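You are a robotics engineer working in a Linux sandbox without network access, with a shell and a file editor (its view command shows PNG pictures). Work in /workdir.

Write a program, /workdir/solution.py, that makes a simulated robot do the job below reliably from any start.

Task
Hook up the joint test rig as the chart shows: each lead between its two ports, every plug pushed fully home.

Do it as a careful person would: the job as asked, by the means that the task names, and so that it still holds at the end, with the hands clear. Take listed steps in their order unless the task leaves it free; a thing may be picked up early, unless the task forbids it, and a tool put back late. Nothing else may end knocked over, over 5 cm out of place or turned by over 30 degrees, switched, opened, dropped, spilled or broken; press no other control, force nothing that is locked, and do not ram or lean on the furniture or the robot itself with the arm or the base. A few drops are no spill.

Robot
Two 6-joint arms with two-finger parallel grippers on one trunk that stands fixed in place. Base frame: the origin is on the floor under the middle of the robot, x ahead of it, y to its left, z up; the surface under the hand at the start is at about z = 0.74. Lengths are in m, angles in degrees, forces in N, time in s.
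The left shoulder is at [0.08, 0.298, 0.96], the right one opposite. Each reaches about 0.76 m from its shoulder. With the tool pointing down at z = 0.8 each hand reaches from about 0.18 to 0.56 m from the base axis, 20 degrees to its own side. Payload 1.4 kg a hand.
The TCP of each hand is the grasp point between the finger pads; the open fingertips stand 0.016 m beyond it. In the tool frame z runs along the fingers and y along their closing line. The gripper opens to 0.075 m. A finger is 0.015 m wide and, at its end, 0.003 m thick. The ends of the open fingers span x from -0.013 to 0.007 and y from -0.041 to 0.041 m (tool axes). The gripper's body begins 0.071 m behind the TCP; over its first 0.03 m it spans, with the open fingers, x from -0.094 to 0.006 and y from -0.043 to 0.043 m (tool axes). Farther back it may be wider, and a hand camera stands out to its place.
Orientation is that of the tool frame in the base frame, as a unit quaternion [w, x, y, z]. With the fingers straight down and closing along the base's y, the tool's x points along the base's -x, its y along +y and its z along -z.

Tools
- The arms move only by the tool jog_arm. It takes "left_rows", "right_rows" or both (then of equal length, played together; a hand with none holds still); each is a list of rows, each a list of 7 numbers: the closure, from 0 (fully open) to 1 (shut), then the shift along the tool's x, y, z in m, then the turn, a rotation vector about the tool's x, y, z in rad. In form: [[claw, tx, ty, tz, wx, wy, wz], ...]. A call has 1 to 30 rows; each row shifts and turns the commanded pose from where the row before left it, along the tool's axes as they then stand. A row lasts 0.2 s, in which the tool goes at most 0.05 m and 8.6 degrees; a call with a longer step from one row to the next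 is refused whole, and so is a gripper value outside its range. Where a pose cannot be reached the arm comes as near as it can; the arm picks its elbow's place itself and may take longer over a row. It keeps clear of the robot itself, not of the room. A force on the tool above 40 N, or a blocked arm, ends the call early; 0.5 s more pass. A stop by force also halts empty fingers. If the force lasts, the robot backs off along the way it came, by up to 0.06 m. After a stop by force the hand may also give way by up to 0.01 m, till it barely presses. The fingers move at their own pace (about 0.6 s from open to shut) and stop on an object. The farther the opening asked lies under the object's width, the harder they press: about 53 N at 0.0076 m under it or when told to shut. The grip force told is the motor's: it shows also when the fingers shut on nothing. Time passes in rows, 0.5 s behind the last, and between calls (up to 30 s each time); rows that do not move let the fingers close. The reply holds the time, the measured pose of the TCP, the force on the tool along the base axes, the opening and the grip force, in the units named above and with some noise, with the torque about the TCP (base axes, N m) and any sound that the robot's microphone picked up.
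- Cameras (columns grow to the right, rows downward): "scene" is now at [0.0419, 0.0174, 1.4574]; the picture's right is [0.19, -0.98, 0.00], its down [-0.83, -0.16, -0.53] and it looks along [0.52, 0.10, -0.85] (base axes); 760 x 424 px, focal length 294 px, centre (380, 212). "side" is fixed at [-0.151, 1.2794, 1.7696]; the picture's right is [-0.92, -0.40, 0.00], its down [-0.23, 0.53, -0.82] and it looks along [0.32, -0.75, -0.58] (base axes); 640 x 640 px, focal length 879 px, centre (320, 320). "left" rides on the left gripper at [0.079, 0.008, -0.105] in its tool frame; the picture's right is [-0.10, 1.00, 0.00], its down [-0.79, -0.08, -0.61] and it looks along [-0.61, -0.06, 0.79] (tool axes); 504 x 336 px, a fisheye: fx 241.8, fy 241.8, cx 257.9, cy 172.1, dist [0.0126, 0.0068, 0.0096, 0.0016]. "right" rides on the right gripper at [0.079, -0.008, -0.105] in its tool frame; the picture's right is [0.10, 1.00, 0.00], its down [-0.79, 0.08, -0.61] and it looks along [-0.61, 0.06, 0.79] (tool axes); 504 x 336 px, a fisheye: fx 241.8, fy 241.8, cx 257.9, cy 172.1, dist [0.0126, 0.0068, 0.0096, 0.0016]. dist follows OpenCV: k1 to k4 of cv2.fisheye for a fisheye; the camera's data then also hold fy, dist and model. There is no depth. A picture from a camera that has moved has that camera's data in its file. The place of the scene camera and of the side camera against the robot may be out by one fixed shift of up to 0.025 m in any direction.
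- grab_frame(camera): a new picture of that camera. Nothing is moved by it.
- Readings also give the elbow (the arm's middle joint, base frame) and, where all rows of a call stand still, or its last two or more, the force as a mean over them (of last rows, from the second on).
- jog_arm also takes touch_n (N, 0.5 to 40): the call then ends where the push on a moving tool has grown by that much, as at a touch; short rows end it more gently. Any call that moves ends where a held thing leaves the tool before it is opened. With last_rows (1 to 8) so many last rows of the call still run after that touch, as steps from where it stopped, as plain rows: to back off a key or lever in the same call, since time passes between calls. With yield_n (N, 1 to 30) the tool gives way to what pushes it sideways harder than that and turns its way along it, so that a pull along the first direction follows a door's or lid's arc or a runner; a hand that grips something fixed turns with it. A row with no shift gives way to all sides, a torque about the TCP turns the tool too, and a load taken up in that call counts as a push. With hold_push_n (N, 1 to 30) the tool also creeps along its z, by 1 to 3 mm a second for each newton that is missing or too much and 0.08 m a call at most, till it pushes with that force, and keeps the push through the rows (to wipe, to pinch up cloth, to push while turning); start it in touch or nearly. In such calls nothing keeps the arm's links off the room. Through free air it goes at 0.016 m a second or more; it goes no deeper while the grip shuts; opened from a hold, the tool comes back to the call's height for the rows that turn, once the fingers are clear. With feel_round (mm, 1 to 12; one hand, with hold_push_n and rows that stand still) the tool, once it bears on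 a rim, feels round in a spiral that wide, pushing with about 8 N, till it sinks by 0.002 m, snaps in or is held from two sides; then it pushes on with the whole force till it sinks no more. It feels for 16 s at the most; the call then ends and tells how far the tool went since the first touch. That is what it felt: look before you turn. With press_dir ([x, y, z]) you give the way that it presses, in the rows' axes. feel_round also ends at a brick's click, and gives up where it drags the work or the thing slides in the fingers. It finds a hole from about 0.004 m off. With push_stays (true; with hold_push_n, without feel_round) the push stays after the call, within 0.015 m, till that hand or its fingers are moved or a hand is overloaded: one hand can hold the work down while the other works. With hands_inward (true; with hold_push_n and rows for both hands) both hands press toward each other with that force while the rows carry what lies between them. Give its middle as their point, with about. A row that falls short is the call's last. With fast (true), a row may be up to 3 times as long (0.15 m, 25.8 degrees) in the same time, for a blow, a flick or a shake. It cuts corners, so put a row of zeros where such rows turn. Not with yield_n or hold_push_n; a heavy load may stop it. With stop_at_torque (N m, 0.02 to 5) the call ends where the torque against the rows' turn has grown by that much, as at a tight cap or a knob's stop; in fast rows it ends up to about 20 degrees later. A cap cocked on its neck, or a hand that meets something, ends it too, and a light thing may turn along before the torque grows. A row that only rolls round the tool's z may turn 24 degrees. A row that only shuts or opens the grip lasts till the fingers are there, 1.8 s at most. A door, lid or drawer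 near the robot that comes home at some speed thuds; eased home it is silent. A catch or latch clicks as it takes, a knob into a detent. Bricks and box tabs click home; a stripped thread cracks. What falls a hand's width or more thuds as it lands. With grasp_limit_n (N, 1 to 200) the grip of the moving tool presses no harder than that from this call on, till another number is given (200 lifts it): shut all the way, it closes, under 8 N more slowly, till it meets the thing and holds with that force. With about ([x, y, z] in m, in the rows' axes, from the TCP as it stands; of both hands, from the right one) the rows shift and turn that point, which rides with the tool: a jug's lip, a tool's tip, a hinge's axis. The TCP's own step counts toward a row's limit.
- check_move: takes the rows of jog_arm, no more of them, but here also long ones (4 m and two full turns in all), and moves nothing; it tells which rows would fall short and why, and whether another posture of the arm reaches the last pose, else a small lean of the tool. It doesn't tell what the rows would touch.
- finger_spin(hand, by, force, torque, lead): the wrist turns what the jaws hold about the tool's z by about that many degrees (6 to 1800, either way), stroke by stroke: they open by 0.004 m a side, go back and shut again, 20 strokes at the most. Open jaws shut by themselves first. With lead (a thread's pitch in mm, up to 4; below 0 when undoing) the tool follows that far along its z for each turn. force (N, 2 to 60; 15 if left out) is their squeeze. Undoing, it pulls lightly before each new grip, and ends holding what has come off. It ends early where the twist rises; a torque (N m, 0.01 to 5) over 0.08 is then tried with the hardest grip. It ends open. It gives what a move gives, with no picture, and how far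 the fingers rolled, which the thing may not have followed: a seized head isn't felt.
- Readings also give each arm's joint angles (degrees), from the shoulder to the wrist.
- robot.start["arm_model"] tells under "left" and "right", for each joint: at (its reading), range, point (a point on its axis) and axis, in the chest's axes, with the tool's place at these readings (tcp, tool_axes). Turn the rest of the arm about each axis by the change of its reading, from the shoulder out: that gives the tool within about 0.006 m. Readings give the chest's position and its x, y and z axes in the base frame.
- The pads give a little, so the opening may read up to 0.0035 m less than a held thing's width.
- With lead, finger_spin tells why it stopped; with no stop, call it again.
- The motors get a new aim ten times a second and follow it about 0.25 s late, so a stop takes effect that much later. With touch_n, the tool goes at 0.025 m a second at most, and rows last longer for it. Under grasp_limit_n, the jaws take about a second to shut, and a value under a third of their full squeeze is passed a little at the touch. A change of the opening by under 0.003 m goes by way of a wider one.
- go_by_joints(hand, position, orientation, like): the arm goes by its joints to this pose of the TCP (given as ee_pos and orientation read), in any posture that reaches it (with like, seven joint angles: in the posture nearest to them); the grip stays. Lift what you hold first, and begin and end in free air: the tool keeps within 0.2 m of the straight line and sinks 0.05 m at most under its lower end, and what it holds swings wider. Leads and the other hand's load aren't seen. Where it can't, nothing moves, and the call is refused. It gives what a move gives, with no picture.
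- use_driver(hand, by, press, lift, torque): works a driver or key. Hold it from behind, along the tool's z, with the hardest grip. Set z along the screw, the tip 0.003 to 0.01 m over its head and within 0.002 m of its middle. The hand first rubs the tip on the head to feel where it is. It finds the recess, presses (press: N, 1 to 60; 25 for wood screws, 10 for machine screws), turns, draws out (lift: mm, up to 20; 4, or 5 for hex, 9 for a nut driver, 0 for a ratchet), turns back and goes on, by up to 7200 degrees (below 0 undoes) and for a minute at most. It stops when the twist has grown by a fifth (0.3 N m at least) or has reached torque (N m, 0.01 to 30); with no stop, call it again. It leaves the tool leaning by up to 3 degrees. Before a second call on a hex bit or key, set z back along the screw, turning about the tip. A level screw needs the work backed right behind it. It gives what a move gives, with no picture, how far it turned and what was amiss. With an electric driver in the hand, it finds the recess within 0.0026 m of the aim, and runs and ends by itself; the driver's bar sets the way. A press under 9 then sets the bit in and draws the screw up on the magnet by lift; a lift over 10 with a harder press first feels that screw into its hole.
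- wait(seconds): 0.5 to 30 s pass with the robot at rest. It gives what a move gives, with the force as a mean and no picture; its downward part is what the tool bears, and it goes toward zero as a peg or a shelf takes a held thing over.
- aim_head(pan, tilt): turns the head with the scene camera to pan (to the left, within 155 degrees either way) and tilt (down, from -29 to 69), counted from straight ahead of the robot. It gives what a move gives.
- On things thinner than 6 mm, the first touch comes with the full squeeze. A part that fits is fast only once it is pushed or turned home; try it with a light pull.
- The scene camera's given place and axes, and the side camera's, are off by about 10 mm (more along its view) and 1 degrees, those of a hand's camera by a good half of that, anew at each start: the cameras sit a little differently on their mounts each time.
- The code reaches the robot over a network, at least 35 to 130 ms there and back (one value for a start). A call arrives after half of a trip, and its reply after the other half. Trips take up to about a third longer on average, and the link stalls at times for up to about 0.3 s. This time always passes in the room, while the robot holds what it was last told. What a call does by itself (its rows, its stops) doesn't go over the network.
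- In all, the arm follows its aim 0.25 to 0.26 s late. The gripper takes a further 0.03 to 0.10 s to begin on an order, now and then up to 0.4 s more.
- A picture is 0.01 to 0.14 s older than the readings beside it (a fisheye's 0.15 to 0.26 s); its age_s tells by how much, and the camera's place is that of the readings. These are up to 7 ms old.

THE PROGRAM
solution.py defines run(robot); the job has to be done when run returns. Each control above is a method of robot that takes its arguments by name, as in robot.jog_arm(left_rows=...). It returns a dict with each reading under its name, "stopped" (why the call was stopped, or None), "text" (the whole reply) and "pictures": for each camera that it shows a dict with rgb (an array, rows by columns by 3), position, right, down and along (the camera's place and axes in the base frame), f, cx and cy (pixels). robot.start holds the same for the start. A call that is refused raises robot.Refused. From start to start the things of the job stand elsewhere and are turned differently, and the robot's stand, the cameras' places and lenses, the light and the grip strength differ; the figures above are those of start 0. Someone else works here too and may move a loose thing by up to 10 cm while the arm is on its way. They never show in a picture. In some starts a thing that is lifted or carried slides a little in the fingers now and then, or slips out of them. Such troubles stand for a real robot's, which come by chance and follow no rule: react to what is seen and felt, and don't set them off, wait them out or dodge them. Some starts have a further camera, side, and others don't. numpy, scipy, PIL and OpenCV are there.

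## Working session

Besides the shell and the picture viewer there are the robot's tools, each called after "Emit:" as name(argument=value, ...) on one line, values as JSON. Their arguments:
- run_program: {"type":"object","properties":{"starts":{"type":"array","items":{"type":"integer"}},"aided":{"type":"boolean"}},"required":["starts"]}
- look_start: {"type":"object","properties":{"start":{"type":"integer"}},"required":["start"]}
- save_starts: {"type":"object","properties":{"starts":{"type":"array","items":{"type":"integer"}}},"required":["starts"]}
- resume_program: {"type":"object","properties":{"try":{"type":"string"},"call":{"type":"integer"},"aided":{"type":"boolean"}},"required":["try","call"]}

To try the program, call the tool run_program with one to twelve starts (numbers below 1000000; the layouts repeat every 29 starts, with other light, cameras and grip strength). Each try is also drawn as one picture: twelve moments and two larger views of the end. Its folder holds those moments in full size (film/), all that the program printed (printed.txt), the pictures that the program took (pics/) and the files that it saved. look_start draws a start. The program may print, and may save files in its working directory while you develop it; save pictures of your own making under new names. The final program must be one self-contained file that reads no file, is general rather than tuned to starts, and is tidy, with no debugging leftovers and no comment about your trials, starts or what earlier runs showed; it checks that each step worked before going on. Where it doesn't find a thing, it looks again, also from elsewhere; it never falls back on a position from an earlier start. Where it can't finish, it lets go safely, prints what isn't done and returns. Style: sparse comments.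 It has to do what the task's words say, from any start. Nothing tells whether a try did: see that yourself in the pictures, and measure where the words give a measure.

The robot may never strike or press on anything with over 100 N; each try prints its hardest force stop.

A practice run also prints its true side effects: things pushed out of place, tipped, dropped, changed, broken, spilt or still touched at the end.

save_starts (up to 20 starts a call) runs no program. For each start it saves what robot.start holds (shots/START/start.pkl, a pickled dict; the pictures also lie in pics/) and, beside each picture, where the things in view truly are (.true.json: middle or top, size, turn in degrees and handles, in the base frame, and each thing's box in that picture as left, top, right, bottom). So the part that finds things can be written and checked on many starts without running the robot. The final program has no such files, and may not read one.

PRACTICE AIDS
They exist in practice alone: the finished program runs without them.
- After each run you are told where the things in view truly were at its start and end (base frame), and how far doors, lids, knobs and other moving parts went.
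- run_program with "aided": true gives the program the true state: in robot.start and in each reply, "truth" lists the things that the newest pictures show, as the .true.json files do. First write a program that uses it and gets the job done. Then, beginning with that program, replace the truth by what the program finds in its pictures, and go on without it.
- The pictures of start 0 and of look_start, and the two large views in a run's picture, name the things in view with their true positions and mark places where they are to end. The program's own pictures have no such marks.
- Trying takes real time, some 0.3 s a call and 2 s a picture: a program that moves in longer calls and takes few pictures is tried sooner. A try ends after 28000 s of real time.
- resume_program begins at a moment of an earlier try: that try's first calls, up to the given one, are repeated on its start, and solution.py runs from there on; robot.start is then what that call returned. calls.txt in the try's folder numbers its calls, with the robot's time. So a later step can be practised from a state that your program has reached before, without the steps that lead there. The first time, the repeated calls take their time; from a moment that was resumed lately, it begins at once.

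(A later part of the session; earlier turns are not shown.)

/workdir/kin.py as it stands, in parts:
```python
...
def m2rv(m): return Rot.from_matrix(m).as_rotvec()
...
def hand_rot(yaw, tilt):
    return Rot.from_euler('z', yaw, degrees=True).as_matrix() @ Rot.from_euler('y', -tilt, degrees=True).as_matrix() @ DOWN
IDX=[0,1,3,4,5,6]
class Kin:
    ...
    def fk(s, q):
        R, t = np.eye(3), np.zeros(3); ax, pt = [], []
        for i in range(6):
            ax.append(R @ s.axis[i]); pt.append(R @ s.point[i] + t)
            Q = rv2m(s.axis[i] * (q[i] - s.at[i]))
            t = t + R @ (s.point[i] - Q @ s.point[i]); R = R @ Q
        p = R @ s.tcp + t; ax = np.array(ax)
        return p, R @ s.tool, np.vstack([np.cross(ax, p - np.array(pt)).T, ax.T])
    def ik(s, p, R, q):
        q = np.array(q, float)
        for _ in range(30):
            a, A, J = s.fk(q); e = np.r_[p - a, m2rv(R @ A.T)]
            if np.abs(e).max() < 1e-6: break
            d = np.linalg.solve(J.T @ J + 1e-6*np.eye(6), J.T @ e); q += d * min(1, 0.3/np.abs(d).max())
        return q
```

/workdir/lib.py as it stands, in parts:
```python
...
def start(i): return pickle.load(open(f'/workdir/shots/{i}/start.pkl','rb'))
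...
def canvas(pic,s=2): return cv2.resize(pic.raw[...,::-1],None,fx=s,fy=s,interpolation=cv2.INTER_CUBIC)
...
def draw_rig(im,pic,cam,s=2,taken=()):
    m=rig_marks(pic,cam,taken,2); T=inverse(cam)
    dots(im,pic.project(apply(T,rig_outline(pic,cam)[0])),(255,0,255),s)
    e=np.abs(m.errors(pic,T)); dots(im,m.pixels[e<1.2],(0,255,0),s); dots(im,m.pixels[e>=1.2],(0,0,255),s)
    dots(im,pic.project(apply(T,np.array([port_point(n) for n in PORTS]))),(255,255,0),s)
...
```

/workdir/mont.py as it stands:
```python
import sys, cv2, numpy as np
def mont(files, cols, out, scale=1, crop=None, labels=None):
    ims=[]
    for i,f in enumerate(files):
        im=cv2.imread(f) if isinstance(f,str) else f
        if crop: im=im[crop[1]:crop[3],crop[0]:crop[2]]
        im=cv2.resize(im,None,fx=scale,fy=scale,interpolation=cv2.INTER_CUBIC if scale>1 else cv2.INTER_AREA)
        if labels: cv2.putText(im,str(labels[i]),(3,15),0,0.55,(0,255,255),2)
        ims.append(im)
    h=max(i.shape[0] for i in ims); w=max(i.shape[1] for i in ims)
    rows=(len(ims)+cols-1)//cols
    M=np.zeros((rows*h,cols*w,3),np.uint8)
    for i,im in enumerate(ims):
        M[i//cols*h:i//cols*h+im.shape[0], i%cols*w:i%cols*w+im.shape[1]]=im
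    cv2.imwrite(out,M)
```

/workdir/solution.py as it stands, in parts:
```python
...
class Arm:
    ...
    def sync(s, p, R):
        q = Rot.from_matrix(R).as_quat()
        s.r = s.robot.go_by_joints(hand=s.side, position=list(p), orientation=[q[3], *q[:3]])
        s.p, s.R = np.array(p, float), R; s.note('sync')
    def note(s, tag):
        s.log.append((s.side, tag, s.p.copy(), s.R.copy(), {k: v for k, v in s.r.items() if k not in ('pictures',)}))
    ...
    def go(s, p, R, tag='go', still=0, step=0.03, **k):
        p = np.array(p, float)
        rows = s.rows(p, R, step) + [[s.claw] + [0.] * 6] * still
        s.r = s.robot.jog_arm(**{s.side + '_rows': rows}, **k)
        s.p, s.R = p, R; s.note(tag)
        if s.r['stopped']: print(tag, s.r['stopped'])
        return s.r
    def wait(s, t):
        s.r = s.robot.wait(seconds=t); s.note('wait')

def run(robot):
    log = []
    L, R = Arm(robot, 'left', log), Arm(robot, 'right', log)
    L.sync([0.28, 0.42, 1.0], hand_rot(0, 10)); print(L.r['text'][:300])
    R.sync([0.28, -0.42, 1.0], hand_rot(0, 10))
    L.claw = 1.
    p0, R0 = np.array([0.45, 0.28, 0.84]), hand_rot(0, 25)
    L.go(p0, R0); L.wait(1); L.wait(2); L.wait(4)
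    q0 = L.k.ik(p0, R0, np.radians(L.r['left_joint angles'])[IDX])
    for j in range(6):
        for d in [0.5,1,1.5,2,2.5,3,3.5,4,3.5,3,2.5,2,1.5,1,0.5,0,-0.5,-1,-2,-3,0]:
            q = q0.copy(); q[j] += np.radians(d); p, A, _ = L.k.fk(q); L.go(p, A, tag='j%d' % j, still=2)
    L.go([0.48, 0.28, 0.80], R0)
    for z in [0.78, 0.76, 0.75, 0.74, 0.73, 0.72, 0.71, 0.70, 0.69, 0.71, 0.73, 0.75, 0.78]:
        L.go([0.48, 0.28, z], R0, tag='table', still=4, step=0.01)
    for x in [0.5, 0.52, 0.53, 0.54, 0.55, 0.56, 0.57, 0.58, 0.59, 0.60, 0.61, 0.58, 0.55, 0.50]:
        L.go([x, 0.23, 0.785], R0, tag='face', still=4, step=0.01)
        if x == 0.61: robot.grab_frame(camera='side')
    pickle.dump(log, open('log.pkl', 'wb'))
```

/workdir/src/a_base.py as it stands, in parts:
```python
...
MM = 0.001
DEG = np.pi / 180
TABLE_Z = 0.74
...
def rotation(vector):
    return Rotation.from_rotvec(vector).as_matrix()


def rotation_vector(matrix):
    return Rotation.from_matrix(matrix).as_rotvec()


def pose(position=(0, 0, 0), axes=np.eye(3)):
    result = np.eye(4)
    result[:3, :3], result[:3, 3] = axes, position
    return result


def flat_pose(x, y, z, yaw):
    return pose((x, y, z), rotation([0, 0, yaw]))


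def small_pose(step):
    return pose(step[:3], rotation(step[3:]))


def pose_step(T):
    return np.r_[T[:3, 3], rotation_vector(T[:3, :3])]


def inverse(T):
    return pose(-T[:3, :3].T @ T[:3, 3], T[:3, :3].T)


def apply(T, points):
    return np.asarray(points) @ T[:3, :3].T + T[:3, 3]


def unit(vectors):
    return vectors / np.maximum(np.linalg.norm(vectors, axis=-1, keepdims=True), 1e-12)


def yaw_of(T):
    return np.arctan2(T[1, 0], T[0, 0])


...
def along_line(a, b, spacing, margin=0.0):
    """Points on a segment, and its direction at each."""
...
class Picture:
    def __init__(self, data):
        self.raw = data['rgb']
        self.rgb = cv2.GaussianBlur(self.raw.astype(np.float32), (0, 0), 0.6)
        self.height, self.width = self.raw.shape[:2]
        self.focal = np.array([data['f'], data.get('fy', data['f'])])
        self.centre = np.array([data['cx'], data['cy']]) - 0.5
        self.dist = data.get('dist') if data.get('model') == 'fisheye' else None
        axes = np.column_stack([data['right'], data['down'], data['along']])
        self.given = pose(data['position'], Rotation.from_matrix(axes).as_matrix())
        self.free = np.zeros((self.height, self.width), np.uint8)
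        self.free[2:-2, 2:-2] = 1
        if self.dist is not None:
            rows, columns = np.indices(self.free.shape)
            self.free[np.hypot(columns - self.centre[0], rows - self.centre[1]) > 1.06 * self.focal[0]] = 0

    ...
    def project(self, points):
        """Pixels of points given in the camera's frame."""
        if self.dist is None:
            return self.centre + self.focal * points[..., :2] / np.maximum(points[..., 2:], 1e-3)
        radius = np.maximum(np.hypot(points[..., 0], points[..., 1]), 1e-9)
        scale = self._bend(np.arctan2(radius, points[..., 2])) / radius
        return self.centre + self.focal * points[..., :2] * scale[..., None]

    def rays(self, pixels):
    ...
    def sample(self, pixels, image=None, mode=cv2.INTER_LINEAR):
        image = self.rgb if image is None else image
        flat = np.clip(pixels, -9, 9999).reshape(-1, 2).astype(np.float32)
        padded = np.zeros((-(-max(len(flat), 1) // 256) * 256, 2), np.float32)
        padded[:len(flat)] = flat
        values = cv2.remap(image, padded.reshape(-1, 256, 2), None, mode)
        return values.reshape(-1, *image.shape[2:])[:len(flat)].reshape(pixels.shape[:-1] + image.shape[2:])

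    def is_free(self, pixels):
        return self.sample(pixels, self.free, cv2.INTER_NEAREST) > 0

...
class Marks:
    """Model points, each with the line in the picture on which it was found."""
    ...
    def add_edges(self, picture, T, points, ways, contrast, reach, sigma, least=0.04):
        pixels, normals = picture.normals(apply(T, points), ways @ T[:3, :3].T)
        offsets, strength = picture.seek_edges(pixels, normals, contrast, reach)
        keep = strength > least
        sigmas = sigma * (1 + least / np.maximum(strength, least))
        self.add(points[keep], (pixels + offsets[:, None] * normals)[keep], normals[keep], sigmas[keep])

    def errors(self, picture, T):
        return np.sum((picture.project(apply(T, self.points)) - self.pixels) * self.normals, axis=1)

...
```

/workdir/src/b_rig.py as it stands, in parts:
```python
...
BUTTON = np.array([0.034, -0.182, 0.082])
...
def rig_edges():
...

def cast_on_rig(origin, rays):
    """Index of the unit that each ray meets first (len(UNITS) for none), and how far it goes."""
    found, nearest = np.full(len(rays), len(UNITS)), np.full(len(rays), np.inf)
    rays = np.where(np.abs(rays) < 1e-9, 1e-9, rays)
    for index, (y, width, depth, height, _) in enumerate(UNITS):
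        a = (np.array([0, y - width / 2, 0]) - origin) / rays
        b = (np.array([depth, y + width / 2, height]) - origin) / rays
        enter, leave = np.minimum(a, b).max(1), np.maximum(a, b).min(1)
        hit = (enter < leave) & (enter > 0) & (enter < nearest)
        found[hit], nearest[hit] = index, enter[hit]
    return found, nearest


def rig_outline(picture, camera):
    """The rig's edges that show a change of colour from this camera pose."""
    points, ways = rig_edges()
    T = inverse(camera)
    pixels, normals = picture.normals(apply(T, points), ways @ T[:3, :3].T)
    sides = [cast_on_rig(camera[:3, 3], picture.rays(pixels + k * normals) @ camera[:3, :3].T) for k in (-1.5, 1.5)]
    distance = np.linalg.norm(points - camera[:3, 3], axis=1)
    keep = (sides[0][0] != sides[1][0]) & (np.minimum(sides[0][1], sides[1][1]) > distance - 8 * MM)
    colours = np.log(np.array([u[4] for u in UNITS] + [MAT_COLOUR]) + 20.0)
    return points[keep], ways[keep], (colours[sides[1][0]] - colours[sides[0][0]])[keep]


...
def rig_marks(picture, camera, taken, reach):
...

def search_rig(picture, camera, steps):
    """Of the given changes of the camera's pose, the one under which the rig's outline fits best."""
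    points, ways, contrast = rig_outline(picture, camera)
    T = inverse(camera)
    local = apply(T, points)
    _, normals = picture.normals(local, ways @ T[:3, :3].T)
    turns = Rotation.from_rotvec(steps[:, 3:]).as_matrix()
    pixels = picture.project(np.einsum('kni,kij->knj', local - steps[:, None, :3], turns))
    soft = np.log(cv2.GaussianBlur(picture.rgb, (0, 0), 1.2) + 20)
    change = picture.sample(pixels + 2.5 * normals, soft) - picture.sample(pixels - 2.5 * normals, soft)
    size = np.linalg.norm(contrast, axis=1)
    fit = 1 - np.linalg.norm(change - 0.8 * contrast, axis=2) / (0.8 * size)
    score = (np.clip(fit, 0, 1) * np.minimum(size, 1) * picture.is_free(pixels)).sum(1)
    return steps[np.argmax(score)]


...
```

View /workdir/v/a.png

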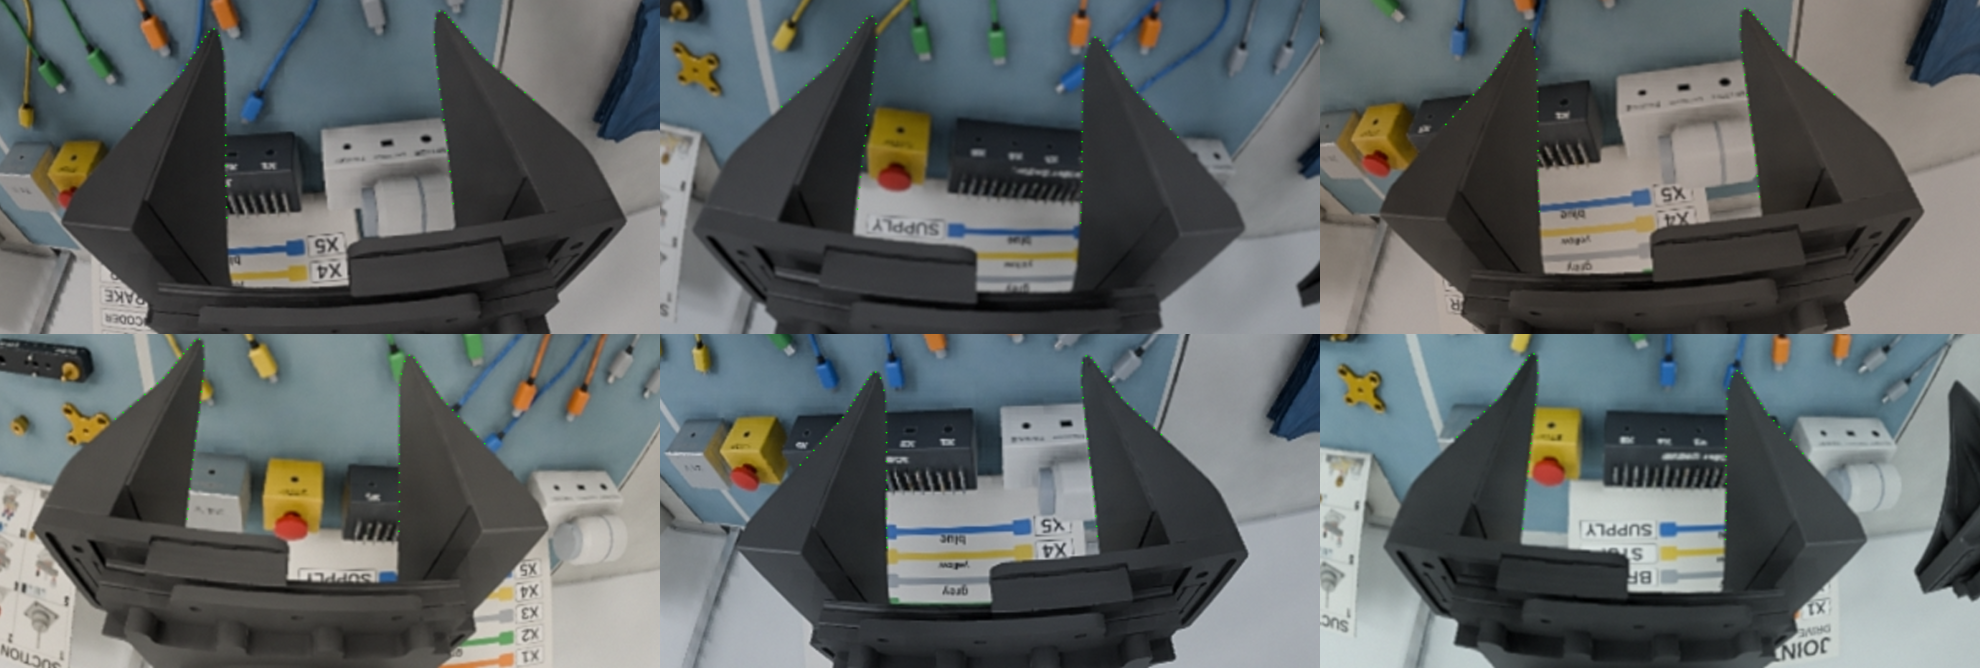

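```bash
cd /workdir; python3 - <<'E'
s=open('runs/005_start3/solution.py').read()
s=s[:s.index('def run(robot)')]
s=s.replace("    def wait(s, t):","""    def path(s, qs, tag):
        rows = []
        for q in qs:
            p, R, _ = s.k.fk(q)
            rows.append([s.claw, *map(float, s.R.T @ (p - s.p)), *map(float, m2rv(s.R.T @ R))]); s.p, s.R = p, R
        s.r = s.robot.jog_arm(**{s.side + '_rows': rows}); s.note(tag)
    def wait(s, t):""")
s+='''
def run(robot):
    log = []
    L, R = Arm(robot, 'left', log), Arm(robot, 'right', log)
    L.sync([0.28, 0.42, 1.0], hand_rot(0, 10))
    L.claw = 1.
    p0, R0 = np.array([0.48, 0.25, 0.84]), hand_rot(0, 35)
    L.go(p0, R0); L.wait(1)
    q0 = L.k.ik(p0, R0, np.radians(L.r['left_joint angles'])[IDX])
    v = np.radians([1, 1, -1, 1, 1, 1])
    for rep in range(2):
        for d in np.arange(0, 3, 0.2):
            q = q0 + v * d
            L.path([q - 2 * v, q - 4 * v, q - 4 * v, q - 2 * v, q, q, q, q], 'up')
    for d in np.arange(0, 3, 0.2):
        q = q0 + v * d
        L.path([q + 2 * v, q + 4 * v, q + 4 * v, q + 2 * v, q, q, q, q], 'down')
    w = np.radians([0.5, 1.2, -0.9, 0.9, 0.7, 0.7])
    for d in np.arange(0, 3, 0.2):
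        q = q0 + v * d
        L.path([q + w * a * (-1) ** i for i, a in enumerate(np.linspace(2.2, 0.6, 14))] + [q, q], 'dither')
    for d in np.arange(0, 4, 0.1):
        L.path([q0 + v * (d + 4)] , 'creep')
    pickle.dump(log, open('log.pkl', 'wb'))
'''
open('solution.py','w').write(s)
E
cat > an2.py <<'E'
from kin import *
import pickle,sys,glob
d=sorted(glob.glob('runs/*'))[-1]
st=pickle.load(open('shots/3/start.pkl','rb'))
log=pickle.load(open(d+'/log.pkl','rb'))
D={}
for side,tag,p,R,r in log:
    k=Kin(st,side); q=np.radians(r[side+'_joint angles'])[IDX]
    qc=k.ik(p,R,q); D.setdefault(tag,[]).append(np.degrees(qc-q))
for t in ('up','down','dither','creep'):
    print(t)
    for j in range(6): print(j,' '.join('%3d'%round(10*x[j]) for x in D[t]))
E
```

```text
(no output)
```

Emit:
run_program(starts=[3])

```text
start 3: the program ran to its end; ended at 201 s after 103 calls; force stops 0; side effects: none; picture: runs/006_start3/film.png
truly, at the start (base frame, m): orange lead middle [0.344, 0.022, 0.748]; orange plug middle [0.457, 0.092, 0.748], turned -81.0 degrees; orange plug middle [0.471, 0.013, 0.748], turned -78.0 degrees; green lead middle [0.273, -0.007, 0.745]; green plug middle [0.402, 0.015, 0.749], turned -100.0 degrees; green plug middle [0.394, -0.068, 0.748], turned -99.0 degrees; grey lead middle [0.287, 0.152, 0.744]; grey plug middle [0.394, 0.23, 0.748], turned -71.0 degrees; grey plug middle [0.419, 0.154, 0.748], turned -71.0 degrees; yellow lead middle [0.306, -0.133, 0.744]; yellow plug middle [0.439, -0.122, 0.748], turned -103.0 degrees; yellow plug middle [0.42, -0.2, 0.748], turned -103.0 degrees; blue lead middle [0.344, 0.013, 0.744]; blue plug middle [0.471, 0.052, 0.748], turned -91.0 degrees; blue plug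 middle [0.47, -0.028, 0.748], turned -91.0 degrees; manifold middle [0.308, -0.448, 0.746], turned -80.0 degrees
truly, at the end (base frame, m): orange lead middle [0.344, 0.022, 0.748]; orange plug middle [0.457, 0.092, 0.748], turned -81.0 degrees; orange plug middle [0.471, 0.013, 0.748], turned -78.0 degrees; green lead middle [0.273, -0.007, 0.745]; green plug middle [0.402, 0.015, 0.749], turned -100.0 degrees; green plug middle [0.394, -0.068, 0.748], turned -99.0 degrees; grey lead middle [0.287, 0.152, 0.744]; grey plug middle [0.394, 0.23, 0.748], turned -71.0 degrees; grey plug middle [0.419, 0.154, 0.748], turned -71.0 degrees; yellow lead middle [0.306, -0.133, 0.744]; yellow plug middle [0.439, -0.122, 0.748], turned -103.0 degrees; yellow plug middle [0.42, -0.2, 0.748], turned -103.0 degrees; blue lead middle [0.344, 0.013, 0.744]; blue plug middle [0.471, 0.052, 0.748], turned -91.0 degrees; blue plug middle [0.47, -0.028, 0.748], turned -91.0 degrees; manifold middle [0.308, -0.448, 0.746], turned -80.0 degrees
```

```bash
cd /workdir; python3 an2.py
```

```text
up
0   3   2   1   1   0   1   1   2   2   1   0   1   0   0   0   1   2   1   0  -1  -1  -1   0   1   1   0   1   0   1   0
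1  10  11  12  11  11  12  10  12  10   9  11  10  10   8  11  11  11  11  12  11  12  13  11  10  13  11  11   9  11  13
2 -10 -14 -13 -13 -12 -14 -12 -13 -10  -8 -11  -9  -9  -7  -9 -13 -11 -12 -12 -11 -14 -13 -11  -9 -14 -11 -12  -7  -8 -11
3   5  11  10  11   8  10  13  10   8   7   9   7   5   4   6  10   7   9   9   8   9   9  10   7  10   6   8   4   4   5
4   5   4   3   2   2   4   4   3   3   3   2   4   1   1   1   3   3   5   0   0   0   2   2   3   3   2   2   1   4   3
5   3   4   3   3   3   5   5   3   2   3   3   6   3   3   2   3   4   5   2   3   2   4   5   4   4   3   5   3   7   3
down
0  -6  -5  -6  -5  -5  -4  -7  -6  -5  -6  -5  -6  -4  -4  -4
1 -12 -14 -13 -16 -15 -13 -15 -15 -12 -12 -14 -15 -15 -13 -15
2   6   9   4   9   9   8  10   8   5   4   9  10   6   6   8
3  -9 -12  -8 -13 -12 -10 -11  -9  -7  -8 -10 -13  -8  -8  -9
4  -8  -7 -10 -10  -7  -8 -10 -10  -8 -11  -9 -10  -6  -7  -7
5  -6  -4  -5  -6  -5  -4  -8  -7  -8  -8  -7  -6  -7  -6  -7
dither
0  -3  -2  -2  -2  -3  -2  -2  -2  -1  -2  -3  -2  -2  -3  -1
1  -5  -3  -1  -1   0   0   0   1   1   2   1  -1   0   0  -1
2   2   0  -2  -2  -4  -4  -4  -5  -6  -6  -4  -1  -2  -4  -4
3  -5  -2   0  -1   0   1   0   1   2   1   0  -2  -1   0   0
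4  -5  -4  -3  -3  -3  -3  -3  -3  -2  -3  -3  -3  -2  -3  -3
5  -3  -2  -1  -1  -3  -2  -2  -2  -1  -1  -2  -3  -2  -2  -2
creep
0   3   3   2   2   2   3   3   3   3   2   3   2   3   4   3   3   4   4   4   1   2   3   2   3   4   3   4   5   4   4   5   2   2   3   4   4   5   4   5   5
1  11  12  12  11  11  12  13  11  11  12  12  13  14  11  11  12  13  13  13  10  11  12  13  13  14  14  12  11  12  12  13  12  13  11  12  13  13  11  11  12
2 -15 -11 -11 -10 -11 -12 -13  -9 -10 -11 -11 -12 -13  -9 -10 -11 -12 -13 -12  -8  -9 -10 -11 -12 -12 -13  -9  -9 -10 -11 -12 -12 -12  -9 -10 -10 -11 -10  -9 -10
3  11   6   3   4   5   6   7   4   4   5   6   7   8   4   4   5   6   7   7   2   3   4   5   6   7   8   4   3   4   5   6   7   8   5   5   6   7   5   3   4
4   6   4   4   4   5   6   6   5   6   4   5   5   6   5   6   6   7   7   6   1   2   3   4   4   5   6   6   6   7   7   8   3   2   3   4   5   6   6   6   7
5   7   6   5   5   6   6   6   5   4   3   4   3   4   3   3   3   3   3   4   2   3   3   3   4   4   4   3   3   3   3   4   2   3   4   5   6   7   5   5   5
```

```bash
cd /workdir; python3 - <<'E'
s=open('src/b_rig.py').read()
s=s[:s.index('def search_rig')]
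s+='''def score_rig(picture, cameras):
    """How well the rig's outline fits under each of several like camera poses."""
    points, ways, contrast = rig_outline(picture, cameras[0])
    T = inverse(cameras[0])
    _, normals = picture.normals(apply(T, points), ways @ T[:3, :3].T)
    pixels = picture.project((points - cameras[:, None, :3, 3]) @ cameras[:, :3, :3])
    soft = np.log(cv2.GaussianBlur(picture.rgb, (0, 0), 1.2) + 20)
    change = picture.sample(pixels + 2.5 * normals, soft) - picture.sample(pixels - 2.5 * normals, soft)
    size = np.linalg.norm(contrast, axis=1)
    fit = 1 - np.linalg.norm(change - 0.8 * contrast, axis=2) / (0.8 * size)
    upright = np.where(np.abs(ways[:, 1]) < 0.5, 1.0, 0.5)
    return (np.clip(fit, 0, 1) * np.minimum(size, 1) * upright * picture.is_free(pixels)).sum(1)


def fit_rig(picture, camera, prior, taken=()):
    """Change of the camera's pose (in its own axes) that fits the rig, its covariance and how much supports it."""
    spread = np.sqrt(np.diag(prior))
    x = np.zeros(6)
    if picture.focal[0] * (spread[3:].max() + spread[:3].max() / 0.2) > 3:
        random = np.random.default_rng(0)
        for scale, count in ((1.4, 1500), (0.4, 500), (0.15, 300)):
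            steps = x + scale * random.multivariate_normal(np.zeros(6), prior, count)
            steps[0] = x
            x = steps[np.argmax(score_rig(picture, camera @ small_poses(steps)))]

    def model(step):
        return inverse(camera @ small_pose(step))

    for reach, cutoff in ((6, 7.0), (4, 4.0), (2.5, 2.0), (2, 1.5)):
        marks = rig_marks(picture, camera @ small_pose(x), taken, reach)
        x, covariance = marks.solve(picture, model, x, prior, cutoff)
    good = np.abs(marks.errors(picture, model(x))) < 1.2
    return x, covariance, np.sum(good / marks.sigmas)


def find_rig(picture):
    """The rig's pose in the base frame from a head picture, starting from its red button; None if not seen."""
    red, green, blue = np.moveaxis(picture.rgb, 2, 0)
    count, _, stats, middles = cv2.connectedComponentsWithStats(
        ((red > 1.7 * green + 10) & (red > 1.7 * blue + 10)).astype(np.uint8))
    best = (0, None)
    shifts = np.array(list(itertools.product(np.arange(-16, 17, 4) * MM, repeat=2)))
    for index in np.argsort(-stats[1:, cv2.CC_STAT_AREA])[:12] + 1:
        ray = picture.given[:3, :3] @ picture.rays(middles[index])
        if ray[2] > -0.2:
            continue
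        button = picture.given[:3, 3] + ray * (TABLE_Z + BUTTON[2] - picture.given[2, 3]) / ray[2]
        for yaw in np.arange(-45, 46, 1.5) * DEG:
            origin = button[:2] - (rotation([0, 0, yaw]) @ BUTTON)[:2]
            rigs = [flat_pose(*(origin + shift), TABLE_Z, yaw) for shift in shifts]
            scores = score_rig(picture, np.array([inverse(rig) @ picture.given for rig in rigs]))
            if scores.max() > best[0]:
                best = (scores.max(), rigs[np.argmax(scores)])
    return best[1] if best[0] > 15 else None
'''
open('src/b_rig.py','w').write(s)
s=open('src/a_base.py').read()
s=s.replace('''def pose_step(T):''','''def small_poses(steps):
    result = np.tile(np.eye(4), (len(steps), 1, 1))
    result[:, :3, :3], result[:, :3, 3] = Rotation.from_rotvec(steps[:, 3:]).as_matrix(), steps[:, :3]
    return result


def pose_step(T):''')
open('src/a_base.py','w').write(s)
E
cat > src/c_fingers.py <<'E'


# ---------------------------------------------------------------- the fingers, as the hand camera sees them

FINGER_LEVELS = np.array([14.5, 2.5, -9.5, -21.5, -33.5]) * MM
FINGER_BACK = 6.25 * MM
FINGER_THICKNESS = np.array([2.45, 4.7, 6.6, 10.9, 16.1]) * MM
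FINGER_FRONT = np.array([-5.2, -16.1, -24.1, -31.5, -39.5]) * MM


def finger_corners(opening, sign):
    inner = sign * opening / 2
    back = [(FINGER_BACK, inner + sign * t, z) for t, z in zip(FINGER_THICKNESS, FINGER_LEVELS)]
    front = [(x, inner, z) for x, z in zip(FINGER_FRONT, FINGER_LEVELS)]
    return np.array(back[::-1] + [(FINGER_BACK, inner, FINGER_LEVELS[0])] + front)


def fit_mount(picture, mount, opening):
    """The camera's true pose on the tool, from the outline of the open fingers, and the share of it that was met."""
    points, ways = [], []
    for sign in (1, -1):
        corners = finger_corners(opening, sign)
        for a, b in zip(corners, corners[1:]):
            p, w = along_line(a, b, 3 * MM, 0.8 * MM)
            points.append(p)
            ways.append(sign * w)
    points, ways = np.vstack(points), np.vstack(ways)

    def model(x):
        return inverse(pose(x[:3]) @ mount @ pose(axes=rotation(x[3:])))

    T = inverse(mount)
    _, normals = picture.normals(apply(T, points), ways @ T[:3, :3].T)
    shifts = np.array(list(itertools.product(np.arange(-15, 15.1, 1.5) * MM, repeat=3)))
    pixels = picture.project(apply(T, points - shifts[:, None]))
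    bright = np.log(picture.rgb.mean(2) + 20)
    step = picture.sample(pixels - 2 * normals, bright) - picture.sample(pixels + 2 * normals, bright)
    score = np.clip(step, 0, 0.5).sum(1) - 0.1 * np.sum((shifts / (4 * MM)) ** 2, axis=1)
    x = np.r_[shifts[np.argmax(score)], 0, 0, 0]
    for reach in (5, 3, 2):
        marks = Marks()
        marks.add_edges(picture, model(x), points, ways, -np.ones((len(points), 3)), reach, 0.4, 0.15)
        x, _ = marks.solve(picture, model, x, np.diag([4.5 * MM] * 3 + [0.45 * DEG] * 3) ** 2, 0.8 * reach)
    return inverse(model(x)), np.sum(np.abs(marks.errors(picture, model(x))) < 0.8) / len(points)


def gripper_mask(picture, mount, opening):
    mask = np.zeros_like(picture.free)
    parts = [np.array([(x, y, -49 * MM) for x in np.linspace(-95, 8, 9) * MM
                       for y in np.linspace(-1, 1, 7) * (opening / 2 + 22 * MM)]
                      + [(8 * MM, y, -85 * MM) for y in (-0.05, 0, 0.05)])]
    for sign in (1, -1):
        corners = finger_corners(opening, sign)
        base = np.array([(FINGER_BACK, sign * (opening / 2 + 21 * MM), z) for z in (-45 * MM, -62 * MM)])
        parts += [np.vstack([corners[1:8], corners[1] * (1, 0, 1) + (0, sign * opening / 2, 0)]),
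                  np.vstack([base, corners[:2], corners[7:], (-60 * MM, sign * opening / 2, -49 * MM)])]
    for part in parts:
        hull = cv2.convexHull(np.round(picture.project(apply(inverse(mount), part))).astype(np.int32))
        cv2.fillConvexPoly(mask, hull, 1)
    return mask
E
cat > src/e_arm.py <<'E'


# ---------------------------------------------------------------- an arm

JOINTS = [0, 1, 3, 4, 5, 6]
STIFFNESS = np.array([80.0, 80, 80, 10, 10, 10])
FRICTION_LAG = np.array([0.35, 1.2, 0.95, 0.8, 0.5, 0.5]) * DEG
TILT = 35 * DEG


def hand_axes(yaw, tilt):
    """Fingers down, then leaning forward by tilt, with forward turned by yaw."""
    return rotation([0, 0, yaw]) @ rotation([0, -tilt, 0]) @ np.diag([-1.0, 1, -1])


class Chain:
    def __init__(self, start, side):
        model = start['arm_model'][side]
        chest = pose(start['chest position'], Rotation.from_matrix(np.transpose(start['chest axes'])).as_matrix())
        self.zero = np.radians(model['at'])[JOINTS]
        self.limits = np.radians(model['range'])[JOINTS]
        self.points = apply(chest, np.array(model['point'])[JOINTS])
        self.axes = unit(np.array(model['axis'])[JOINTS] @ chest[:3, :3].T)
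        self.tool = chest @ pose(model['tcp'], Rotation.from_matrix(np.transpose(model['tool_axes'])).as_matrix())

    def forward(self, q):
        """The tool's pose and the Jacobian of its origin."""
        T, axes, points = np.eye(4), [], []
        turns = Rotation.from_rotvec(self.axes * (q - self.zero)[:, None]).as_matrix()
        for axis, point, turn in zip(self.axes, self.points, turns):
            axes.append(T[:3, :3] @ axis)
            points.append(apply(T, point))
            T = T @ pose(point - turn @ point, turn)
        T = T @ self.tool
        return T, np.vstack([np.cross(axes, T[:3, 3] - points).T, np.transpose(axes)])

    def solve(self, goal, q):
        """Joint angles for a tool pose, near q, and by how much they miss it (m)."""
        for _ in range(40):
            T, J = self.forward(q)
            error = np.r_[goal[:3, 3] - T[:3, 3], rotation_vector(goal[:3, :3] @ T[:3, :3].T)]
            if np.abs(error).max() < 2e-6:
                break
            step = np.linalg.solve(J.T @ J + 1e-5 * np.eye(6), J.T @ error)
            q = np.clip(q + step * min(1, 0.3 / np.abs(step).max()), *self.limits.T)
        return q, np.linalg.norm(error * [1, 1, 1, 0.2, 0.2, 0.2])
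E
cat > dev_collect.py <<'E'

import pickle
class Hand:
    def __init__(s, robot, side):
        s.robot, s.side = robot, side; s.chain = Chain(robot.start, side); s.r = robot.start; s.claw = 0.
    def sync(s, T):
        q = Rotation.from_matrix(T[:3, :3]).as_quat()
        s.r = s.robot.go_by_joints(hand=s.side, position=T[:3, 3].tolist(), orientation=[q[3], *q[:3]]); s.T = T
    def go(s, T):
        d = pose_step(inverse(s.T) @ T); n = int(max(1, np.linalg.norm(d[:3]) / 0.035 + 1, np.linalg.norm(d[3:]) / 0.12 + 1))
        rows = []; A = s.T
        for k in range(1, n + 1):
            B = A @ small_pose(d * k / n); rows.append([s.claw, *pose_step(inverse(s.T) @ B).tolist()]); s.T = B
        s.r = s.robot.jog_arm(**{s.side + '_rows': rows + [[s.claw] + [0.] * 6] * 4})
        if s.r['stopped']: print(s.r['stopped'])

def run(robot):
    log = {'start': robot.start, 'shots': []}
    hands = [Hand(robot, 'left'), Hand(robot, 'right')]
    for h, sg in zip(hands, (1, -1)): h.sync(pose((0.28, 0.42 * sg, 1.0), hand_axes(0, 10 * DEG)))
    robot.aim_head(pan=0, tilt=55)
    r = robot.grab_frame(camera='scene'); log['scene'] = r
    rig = log['rig'] = find_rig(Picture(r['pictures']['scene']))
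    print(rig[:2, 3], yaw_of(rig) / DEG)
    rng = np.random.default_rng(int(rig[0, 3] * 1e5))
    for h, sg in zip(hands, (1, -1)):
        ys = [0.26, 0.19, 0.09, 0.0] if sg > 0 else [-0.27, -0.18, -0.09, 0.0]
        plan = [((-0.17, 0.17 * sg, 0.17), 0, 0, 1), ((-0.13, 0.1 * sg, 0.13), 0, 15, 1), ((-0.14, 0.2 * sg, 0.08), 25, 35, .6), ((-0.14, 0.05 * sg, 0.06), -25, 35, .6)]
        plan += [((-0.05, y, 0.05), 0, 35, .77) for y in ys]
        for p, yaw, tilt, claw in plan:
            h.claw = claw; h.go(rig @ pose(p, hand_axes(yaw * DEG, tilt * DEG)))
            r = robot.grab_frame(camera=h.side); log['shots'].append((h.side, r, h.r, h.T))
        h.go(rig @ pose((-0.1, 0.05 * sg, 0.15), hand_axes(0, 20 * DEG)))
        h.go(pose((0.28, 0.42 * sg, 1.0), hand_axes(0, 10 * DEG)))
    pickle.dump(log, open('log.pkl', 'wb'))
E
cat > t4.py <<'E'
from lib import *
log=pickle.load(open('runs/004_start3/log.pkl','rb'))
t=time.time(); pic=Picture(log[0][1]['pictures']['scene']); rig=find_rig(pic); print(rig,time.time()-t)
NOM={'left':pose((0.0792,0.0078,-0.1048),rotation([-0.49647,-0.54788,1.60158])),'right':pose((0.0792,-0.0078,-0.1048),rotation([-0.53378,-0.48421,1.4154]))}
st=start(3); M={}
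for s in NOM: M[s],f=fit_mount(Picture(st['pictures'][s]),NOM[s],0.075); print(pose_step(inverse(NOM[s])@M[s])*1000,f)
ims=[]
for c,r,L,R in log:
    if c not in NOM: continue
    pic=Picture(r['pictures'][c]); cam=inverse(rig)@pic.given@inverse(NOM[c])@M[c]
    mask=gripper_mask(pic,M[c],(L if c=='left' else R)[c+'_gripper_width']); pic.free&=1-cv2.dilate(mask,np.ones((5,5),'u1'))
    t=time.time()
    x,cov,n=fit_rig(pic,cam,np.diag([0.012]*3+[0.05]*3)**2)
    cam2=cam@small_pose(x)
    print(c,x[:3]*1000,x[3:]/DEG,np.sqrt(np.diag(cov))*1000,round(n),round(time.time()-t,2))
    im=canvas(pic); draw_rig(im,pic,cam2); im[...,2]+=cv2.resize(mask,None,fx=2,fy=2)*50; ims.append(im[::-1,::-1][:520])
mont([ims[i] for i in (4,7,10,11)],2,'v/a.png',0.8)
E
python3 t4.py; cat src/*.py dev_collect.py > solution.py
```

```text
[[1.   0.   0.   0.57]
 [0.   1.   0.   0.03]
 [0.   0.   1.   0.74]
 [0.   0.   0.   1.  ]] 11.690154075622559
[ 0.69 -7.9   8.76  6.3   6.07 13.16] 0.8571428571428571
[-2.75 -3.27 -3.37  1.83  5.05 -1.09] 0.8095238095238095
left [25.45 11.41 23.2 ] [-1.55 -1.49 -1.96] [ 1.32  3.6   1.19 11.17  4.05  1.49] 108 0.56
left [ 6.3  -2.44  4.82] [-2.43  1.64 -1.7 ] [ 2.85  4.18  2.48 17.3   8.26  1.76] 59 0.48
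left [18.9   3.68 20.82] [-1.17 -0.29 -1.95] [ 0.75  2.21  0.7  11.57  3.89  1.13] 93 0.5
left [-33.54   0.7   15.37] [-4.85  4.35 -1.68] [ 0.9   4.02  0.58 20.98  3.32  1.32] 41 0.49
left [19.87 -0.89  6.74] [-3.98  2.78 -1.89] [ 0.66  5.15  0.37 26.4   2.21  1.62] 40 0.58
right [20.04 15.5  25.25] [-1.48 -2.05  1.06] [ 1.14  3.68  1.15 11.12  3.51  1.41] 137 0.57
right [21.04  8.73 23.09] [ 0.21 -1.93  1.25] [0.58 2.32 0.41 9.77 1.88 0.96] 122 0.55
right [-13.08   4.03  10.91] [-1.5   7.1   0.62] [ 0.82  6.45  0.81 30.35  3.15  3.97] 33 0.56
right [ 5.45 10.05  7.58] [-1.58 -2.09 -0.92] [ 4.75  7.99  8.64 33.95 30.34 11.77] 13 0.58
right [11.13 11.87  1.04] [-1.38 -2.71  1.37] [ 3.28  6.59  3.75 28.88 14.91  4.  ] 36 0.46
right [3.3  5.95 4.12] [-2.73 -0.38  1.44] [ 2.44  7.37  6.49 32.82 17.82  4.07] 33 0.42
right [ 8.08 -0.9  -1.47] [-4.52 -2.14  1.13] [ 2.02  5.63  2.97 23.65  8.86  3.08] 38 0.51
```

View /workdir/v/a.png

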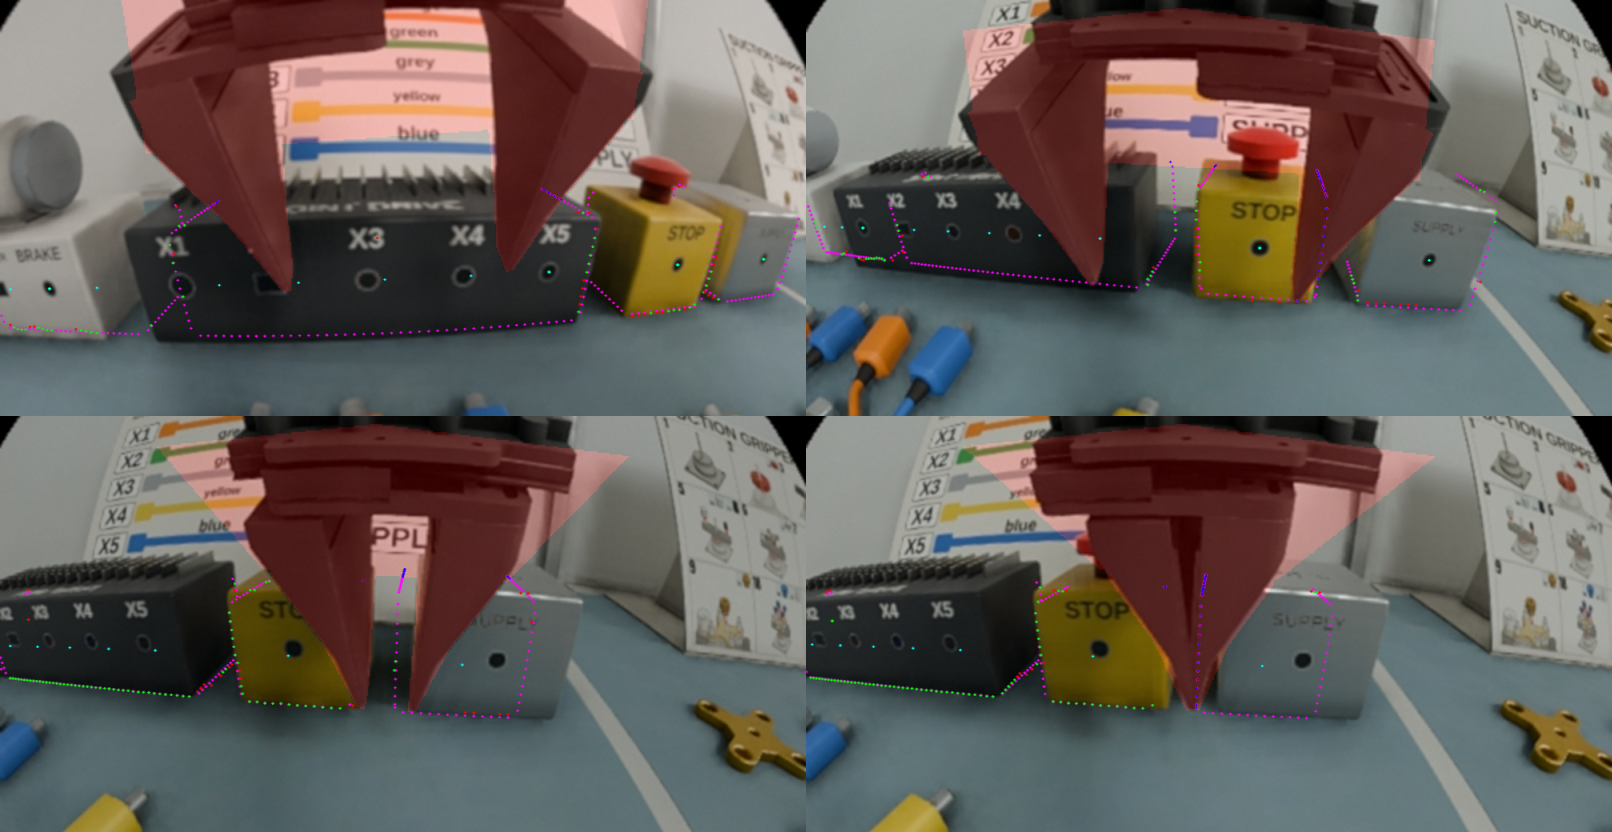

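```bash
cd /workdir; python3 - <<'E'
s=open('src/b_rig.py').read()
s=s.replace("""    soft = np.log(cv2.GaussianBlur(picture.rgb, (0, 0), 1.2) + 20)
    change = picture.sample(pixels + 2.5 * normals, soft) - picture.sample(pixels - 2.5 * normals, soft)
""","""    change = picture.sample(pixels + 2.5 * normals, picture.soft) - picture.sample(pixels - 2.5 * normals, picture.soft)
""")
s=s.replace("""    shifts = np.array(list(itertools.product(np.arange(-16, 17, 4) * MM, repeat=2)))
""","""    shifts = small_poses(np.array([(x, y, 0, 0, 0, 0) for x in range(-15, 16, 5) for y in (-5, 0, 5)]) * MM)
""").replace("[:12] + 1","[:10] + 1").replace("np.arange(-45, 46, 1.5)","np.arange(-40, 41, 2)")
s=s.replace("""            origin = button[:2] - (rotation([0, 0, yaw]) @ BUTTON)[:2]
            rigs = [flat_pose(*(origin + shift), TABLE_Z, yaw) for shift in shifts]
            scores = score_rig(picture, np.array([inverse(rig) @ picture.given for rig in rigs]))
""","""            rigs = flat_pose(*(button - rotation([0, 0, yaw]) @ BUTTON), yaw) @ shifts
            scores = score_rig(picture, np.linalg.inv(rigs) @ picture.given)
""")
s=s.replace("    points, ways = rig_edges()\n","    points, ways = RIG_EDGES\n").replace("def cast_on_rig","RIG_EDGES = rig_edges()\n\n\ndef cast_on_rig")
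s=s.replace("for scale, count in ((1.4, 1500), (0.4, 500), (0.15, 300)):","for scale, count in ((1.3, 3000), (0.5, 1000), (0.2, 500), (0.1, 300)):")
open('src/b_rig.py','w').write(s)
s=open('src/a_base.py').read()
s=s.replace("""        self.height, self.width""","""        self.soft = np.log(cv2.GaussianBlur(self.rgb, (0, 0), 1.2) + 20)
        self.height, self.width""",1)
open('src/a_base.py','w').write(s)
E
cat >> src/e_arm.py <<'E'


def read_pose(reply, side):
    w, x, y, z = reply[side + '_orientation']
    return pose(reply[side + '_ee_pos'], Rotation.from_quat([x, y, z, w]).as_matrix())


class Trouble(Exception):
    """A step did not work; the caller tries again or gives up."""


class Tracker:
    """Kalman filter for the rig's place (x, y, z, yaw) and the joints' offsets, as one hand camera sees them."""

    def __init__(self, chain, rig):
        self.chain = chain
        self.state = np.r_[rig[:3, 3], yaw_of(rig), np.zeros(6)]
        self.covariance = np.diag([20 * MM, 20 * MM, 4 * MM, 2.5 * DEG] + [0.8 * DEG] * 3 + [2 * DEG] * 3) ** 2
        self.last = None

    def rig(self, state=None):
        return flat_pose(*(self.state if state is None else state)[:4])

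    def tool(self, q, state=None):
        state = self.state if state is None else state
        return inverse(self.rig(state)) @ self.chain.forward(q + state[4:])[0]

    def joints(self, tool, near):
        q, miss = self.chain.solve(self.rig() @ tool, near + self.state[4:])
        return q - self.state[4:], miss

    def update(self, picture, q, mount, taken):
        """The camera's pose in the rig frame, and whether the picture confirmed it."""
        if self.last is not None:
            moved = np.linalg.norm(q - self.last)
            drift = np.array([0.15, 0.15, 0.15, 0.3, 0.3, 0.3]) * DEG * np.sqrt(0.05 + 4 * moved)
            self.covariance[4:, 4:] += np.diag(drift ** 2)
        self.last = q
        camera = self.tool(q) @ mount
        slope = np.column_stack([pose_step(inverse(camera) @ self.tool(q, self.state + step) @ mount) / 1e-5
                                 for step in 1e-5 * np.eye(10)])
        prior = slope @ self.covariance @ slope.T + np.diag([0.3 * MM] * 3 + [0.1 * DEG] * 3) ** 2
        for widen in (1, 6):
            step, left, support = fit_rig(picture, camera, widen * prior, taken)
            if support > 60:
                gain = self.covariance @ slope.T @ np.linalg.inv(prior)
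                self.state = self.state + gain @ step
                self.covariance = self.covariance - gain @ (prior - left) @ gain.T
                return camera @ small_pose(step), support
        return camera, 0


class Arm:
    """Moves one arm in the rig frame, allowing for its soft and sticky joints."""

    def __init__(self, robot, side):
        self.robot, self.side = robot, side
        self.sign = 1 if side == 'left' else -1
        self.chain = Chain(robot.start, side)
        self.tracker = None
        self.claw = 0.0
        self.note(robot.start)
        picture = Picture(robot.start['pictures'][side])
        self.given_mount = inverse(self.reading) @ picture.given
        self.mount = self.given_mount
        self.command, self.aim = self.reading, self.q

    def note(self, reply):
        self.reply = reply
        self.reading = read_pose(reply, self.side)
        self.q = self.chain.solve(self.reading, np.radians(reply[self.side + '_joint angles'])[JOINTS])[0]
        self.opening = reply[self.side + '_gripper_width']
        self.force = np.array(reply[self.side + '_ft_force'])

    def park(self):
        """Goes aside through free air; this also fixes the commanded pose."""
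        goal = pose((0.28, 0.42 * self.sign, 1.0), hand_axes(0, 10 * DEG))
        x, y, z, w = Rotation.from_matrix(goal[:3, :3]).as_quat()
        self.note(self.robot.go_by_joints(hand=self.side, position=goal[:3, 3].tolist(), orientation=[w, x, y, z]))
        self.command, self.aim = goal, self.q

    def play(self, commands, **options):
        """Sends joint commands, one to a row."""
        rows = []
        for q in commands:
            step = pose_step(inverse(self.command) @ self.chain.forward(q)[0])
            count = int(max(np.linalg.norm(step[:3]) / 0.048, np.linalg.norm(step[3:]) / (8.3 * DEG))) + 1
            first = self.command
            for k in range(1, count + 1):
                goal = first @ small_pose(step * k / count)
                rows.append([float(self.claw), *pose_step(inverse(self.command) @ goal).tolist()])
                self.command = goal
        for first in range(0, len(rows), 30):
            self.note(self.robot.jog_arm(**{self.side + '_rows': rows[first:first + 30]}, **options))
            if self.reply['stopped']:
                self.command, self.aim = self.reading, self.q
                raise Trouble(self.reply['stopped'])

    def tool(self):
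        return self.tracker.tool(self.q)

    def path(self, goal, speed):
        """Joint angles along a straight line from the present aim."""
        first = self.tracker.tool(self.aim)
        step = pose_step(inverse(first) @ goal)
        count = int(max(np.linalg.norm(step[:3]) / (0.2 * speed), np.linalg.norm(step[3:]) / (6 * DEG))) + 1
        path = [self.aim]
        for k in range(1, count + 1):
            q, miss = self.tracker.joints(first @ small_pose(step * k / count), path[-1])
            if miss > 2 * MM and k == count:
                raise Trouble('out of reach')
            path.append(q)
        return path

    def move(self, *goals, speed=0.15):
        """Follows straight lines, each joint's command running ahead by its friction."""
        commands, here = [], self.q
        for goal in goals:
            for q in self.path(goal, speed)[1:]:
                commands.append(q + FRICTION_LAG * np.clip((q - here) / (0.15 * DEG), -1, 1))
                here = self.aim = q
        self.play(commands + [commands[-1]] * 2 + [self.aim])

    def look(self, taken=()):
        picture = Picture(self.robot.grab_frame(camera=self.side)['pictures'][self.side])
        picture.free &= 1 - cv2.dilate(gripper_mask(picture, self.mount, self.opening), np.ones((5, 5), np.uint8))
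        self.q = self.chain.solve(picture.given @ inverse(self.given_mount), self.q)[0]
        picture.camera, picture.support = self.tracker.update(picture, self.q, self.mount, taken)
        return picture
E
cat > dev_collect.py <<'E'

import pickle
def run(robot):
    log = {'start': robot.start, 'shots': []}
    grab = robot.grab_frame
    class Rec:
        start = robot.start; Refused = robot.Refused
        def __getattr__(s, k): return getattr(robot, k)
        def grab_frame(s, camera): s.last = grab(camera=camera); return s.last
    rec = Rec()
    arms = [Arm(rec, 'left'), Arm(rec, 'right')]
    for a in arms:
        a.mount, share = fit_mount(Picture(robot.start['pictures'][a.side]), a.given_mount, a.opening); a.park()
    robot.aim_head(pan=0, tilt=55)
    r = robot.grab_frame(camera='scene'); log['scene'] = r
    rig = log['rig'] = find_rig(Picture(r['pictures']['scene']))
    for a in arms:
        sg = a.sign; a.tracker = Tracker(a.chain, rig)
        ys = [0.26, 0.19, 0.09, 0.0] if sg > 0 else [-0.27, -0.18, -0.09, 0.0]
        plan = [((-0.17, 0.1 * sg, 0.17), 0, 0, 1), ((-0.13, 0.2 * sg, 0.13), 0, 15, 1), ((-0.14, 0.2 * sg, 0.08), 25, 35, .6), ((-0.14, 0.05 * sg, 0.06), -25, 35, .6)]
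        plan += [((-0.05, y, 0.05), 0, 35, .77) for y in ys]
        out = []
        for p, yaw, tilt, claw in plan:
            a.claw = claw
            try: a.move(pose(p, hand_axes(yaw * DEG, tilt * DEG)))
            except Trouble as e: print(e); continue
            pic = a.look(); log['shots'].append((a.side, rec.last, a.reply, a.q, a.aim, a.mount, pic.camera, pic.support, a.tracker.state.copy()))
            out.append(round(pic.support))
        print(out, end=' ')
        a.move(pose((-0.1, 0.05 * sg, 0.15), hand_axes(0, 20 * DEG))); a.park()
    pickle.dump(log, open('log.pkl', 'wb'))
E
cat src/*.py dev_collect.py > solution.py
```

```text
(no output)
```

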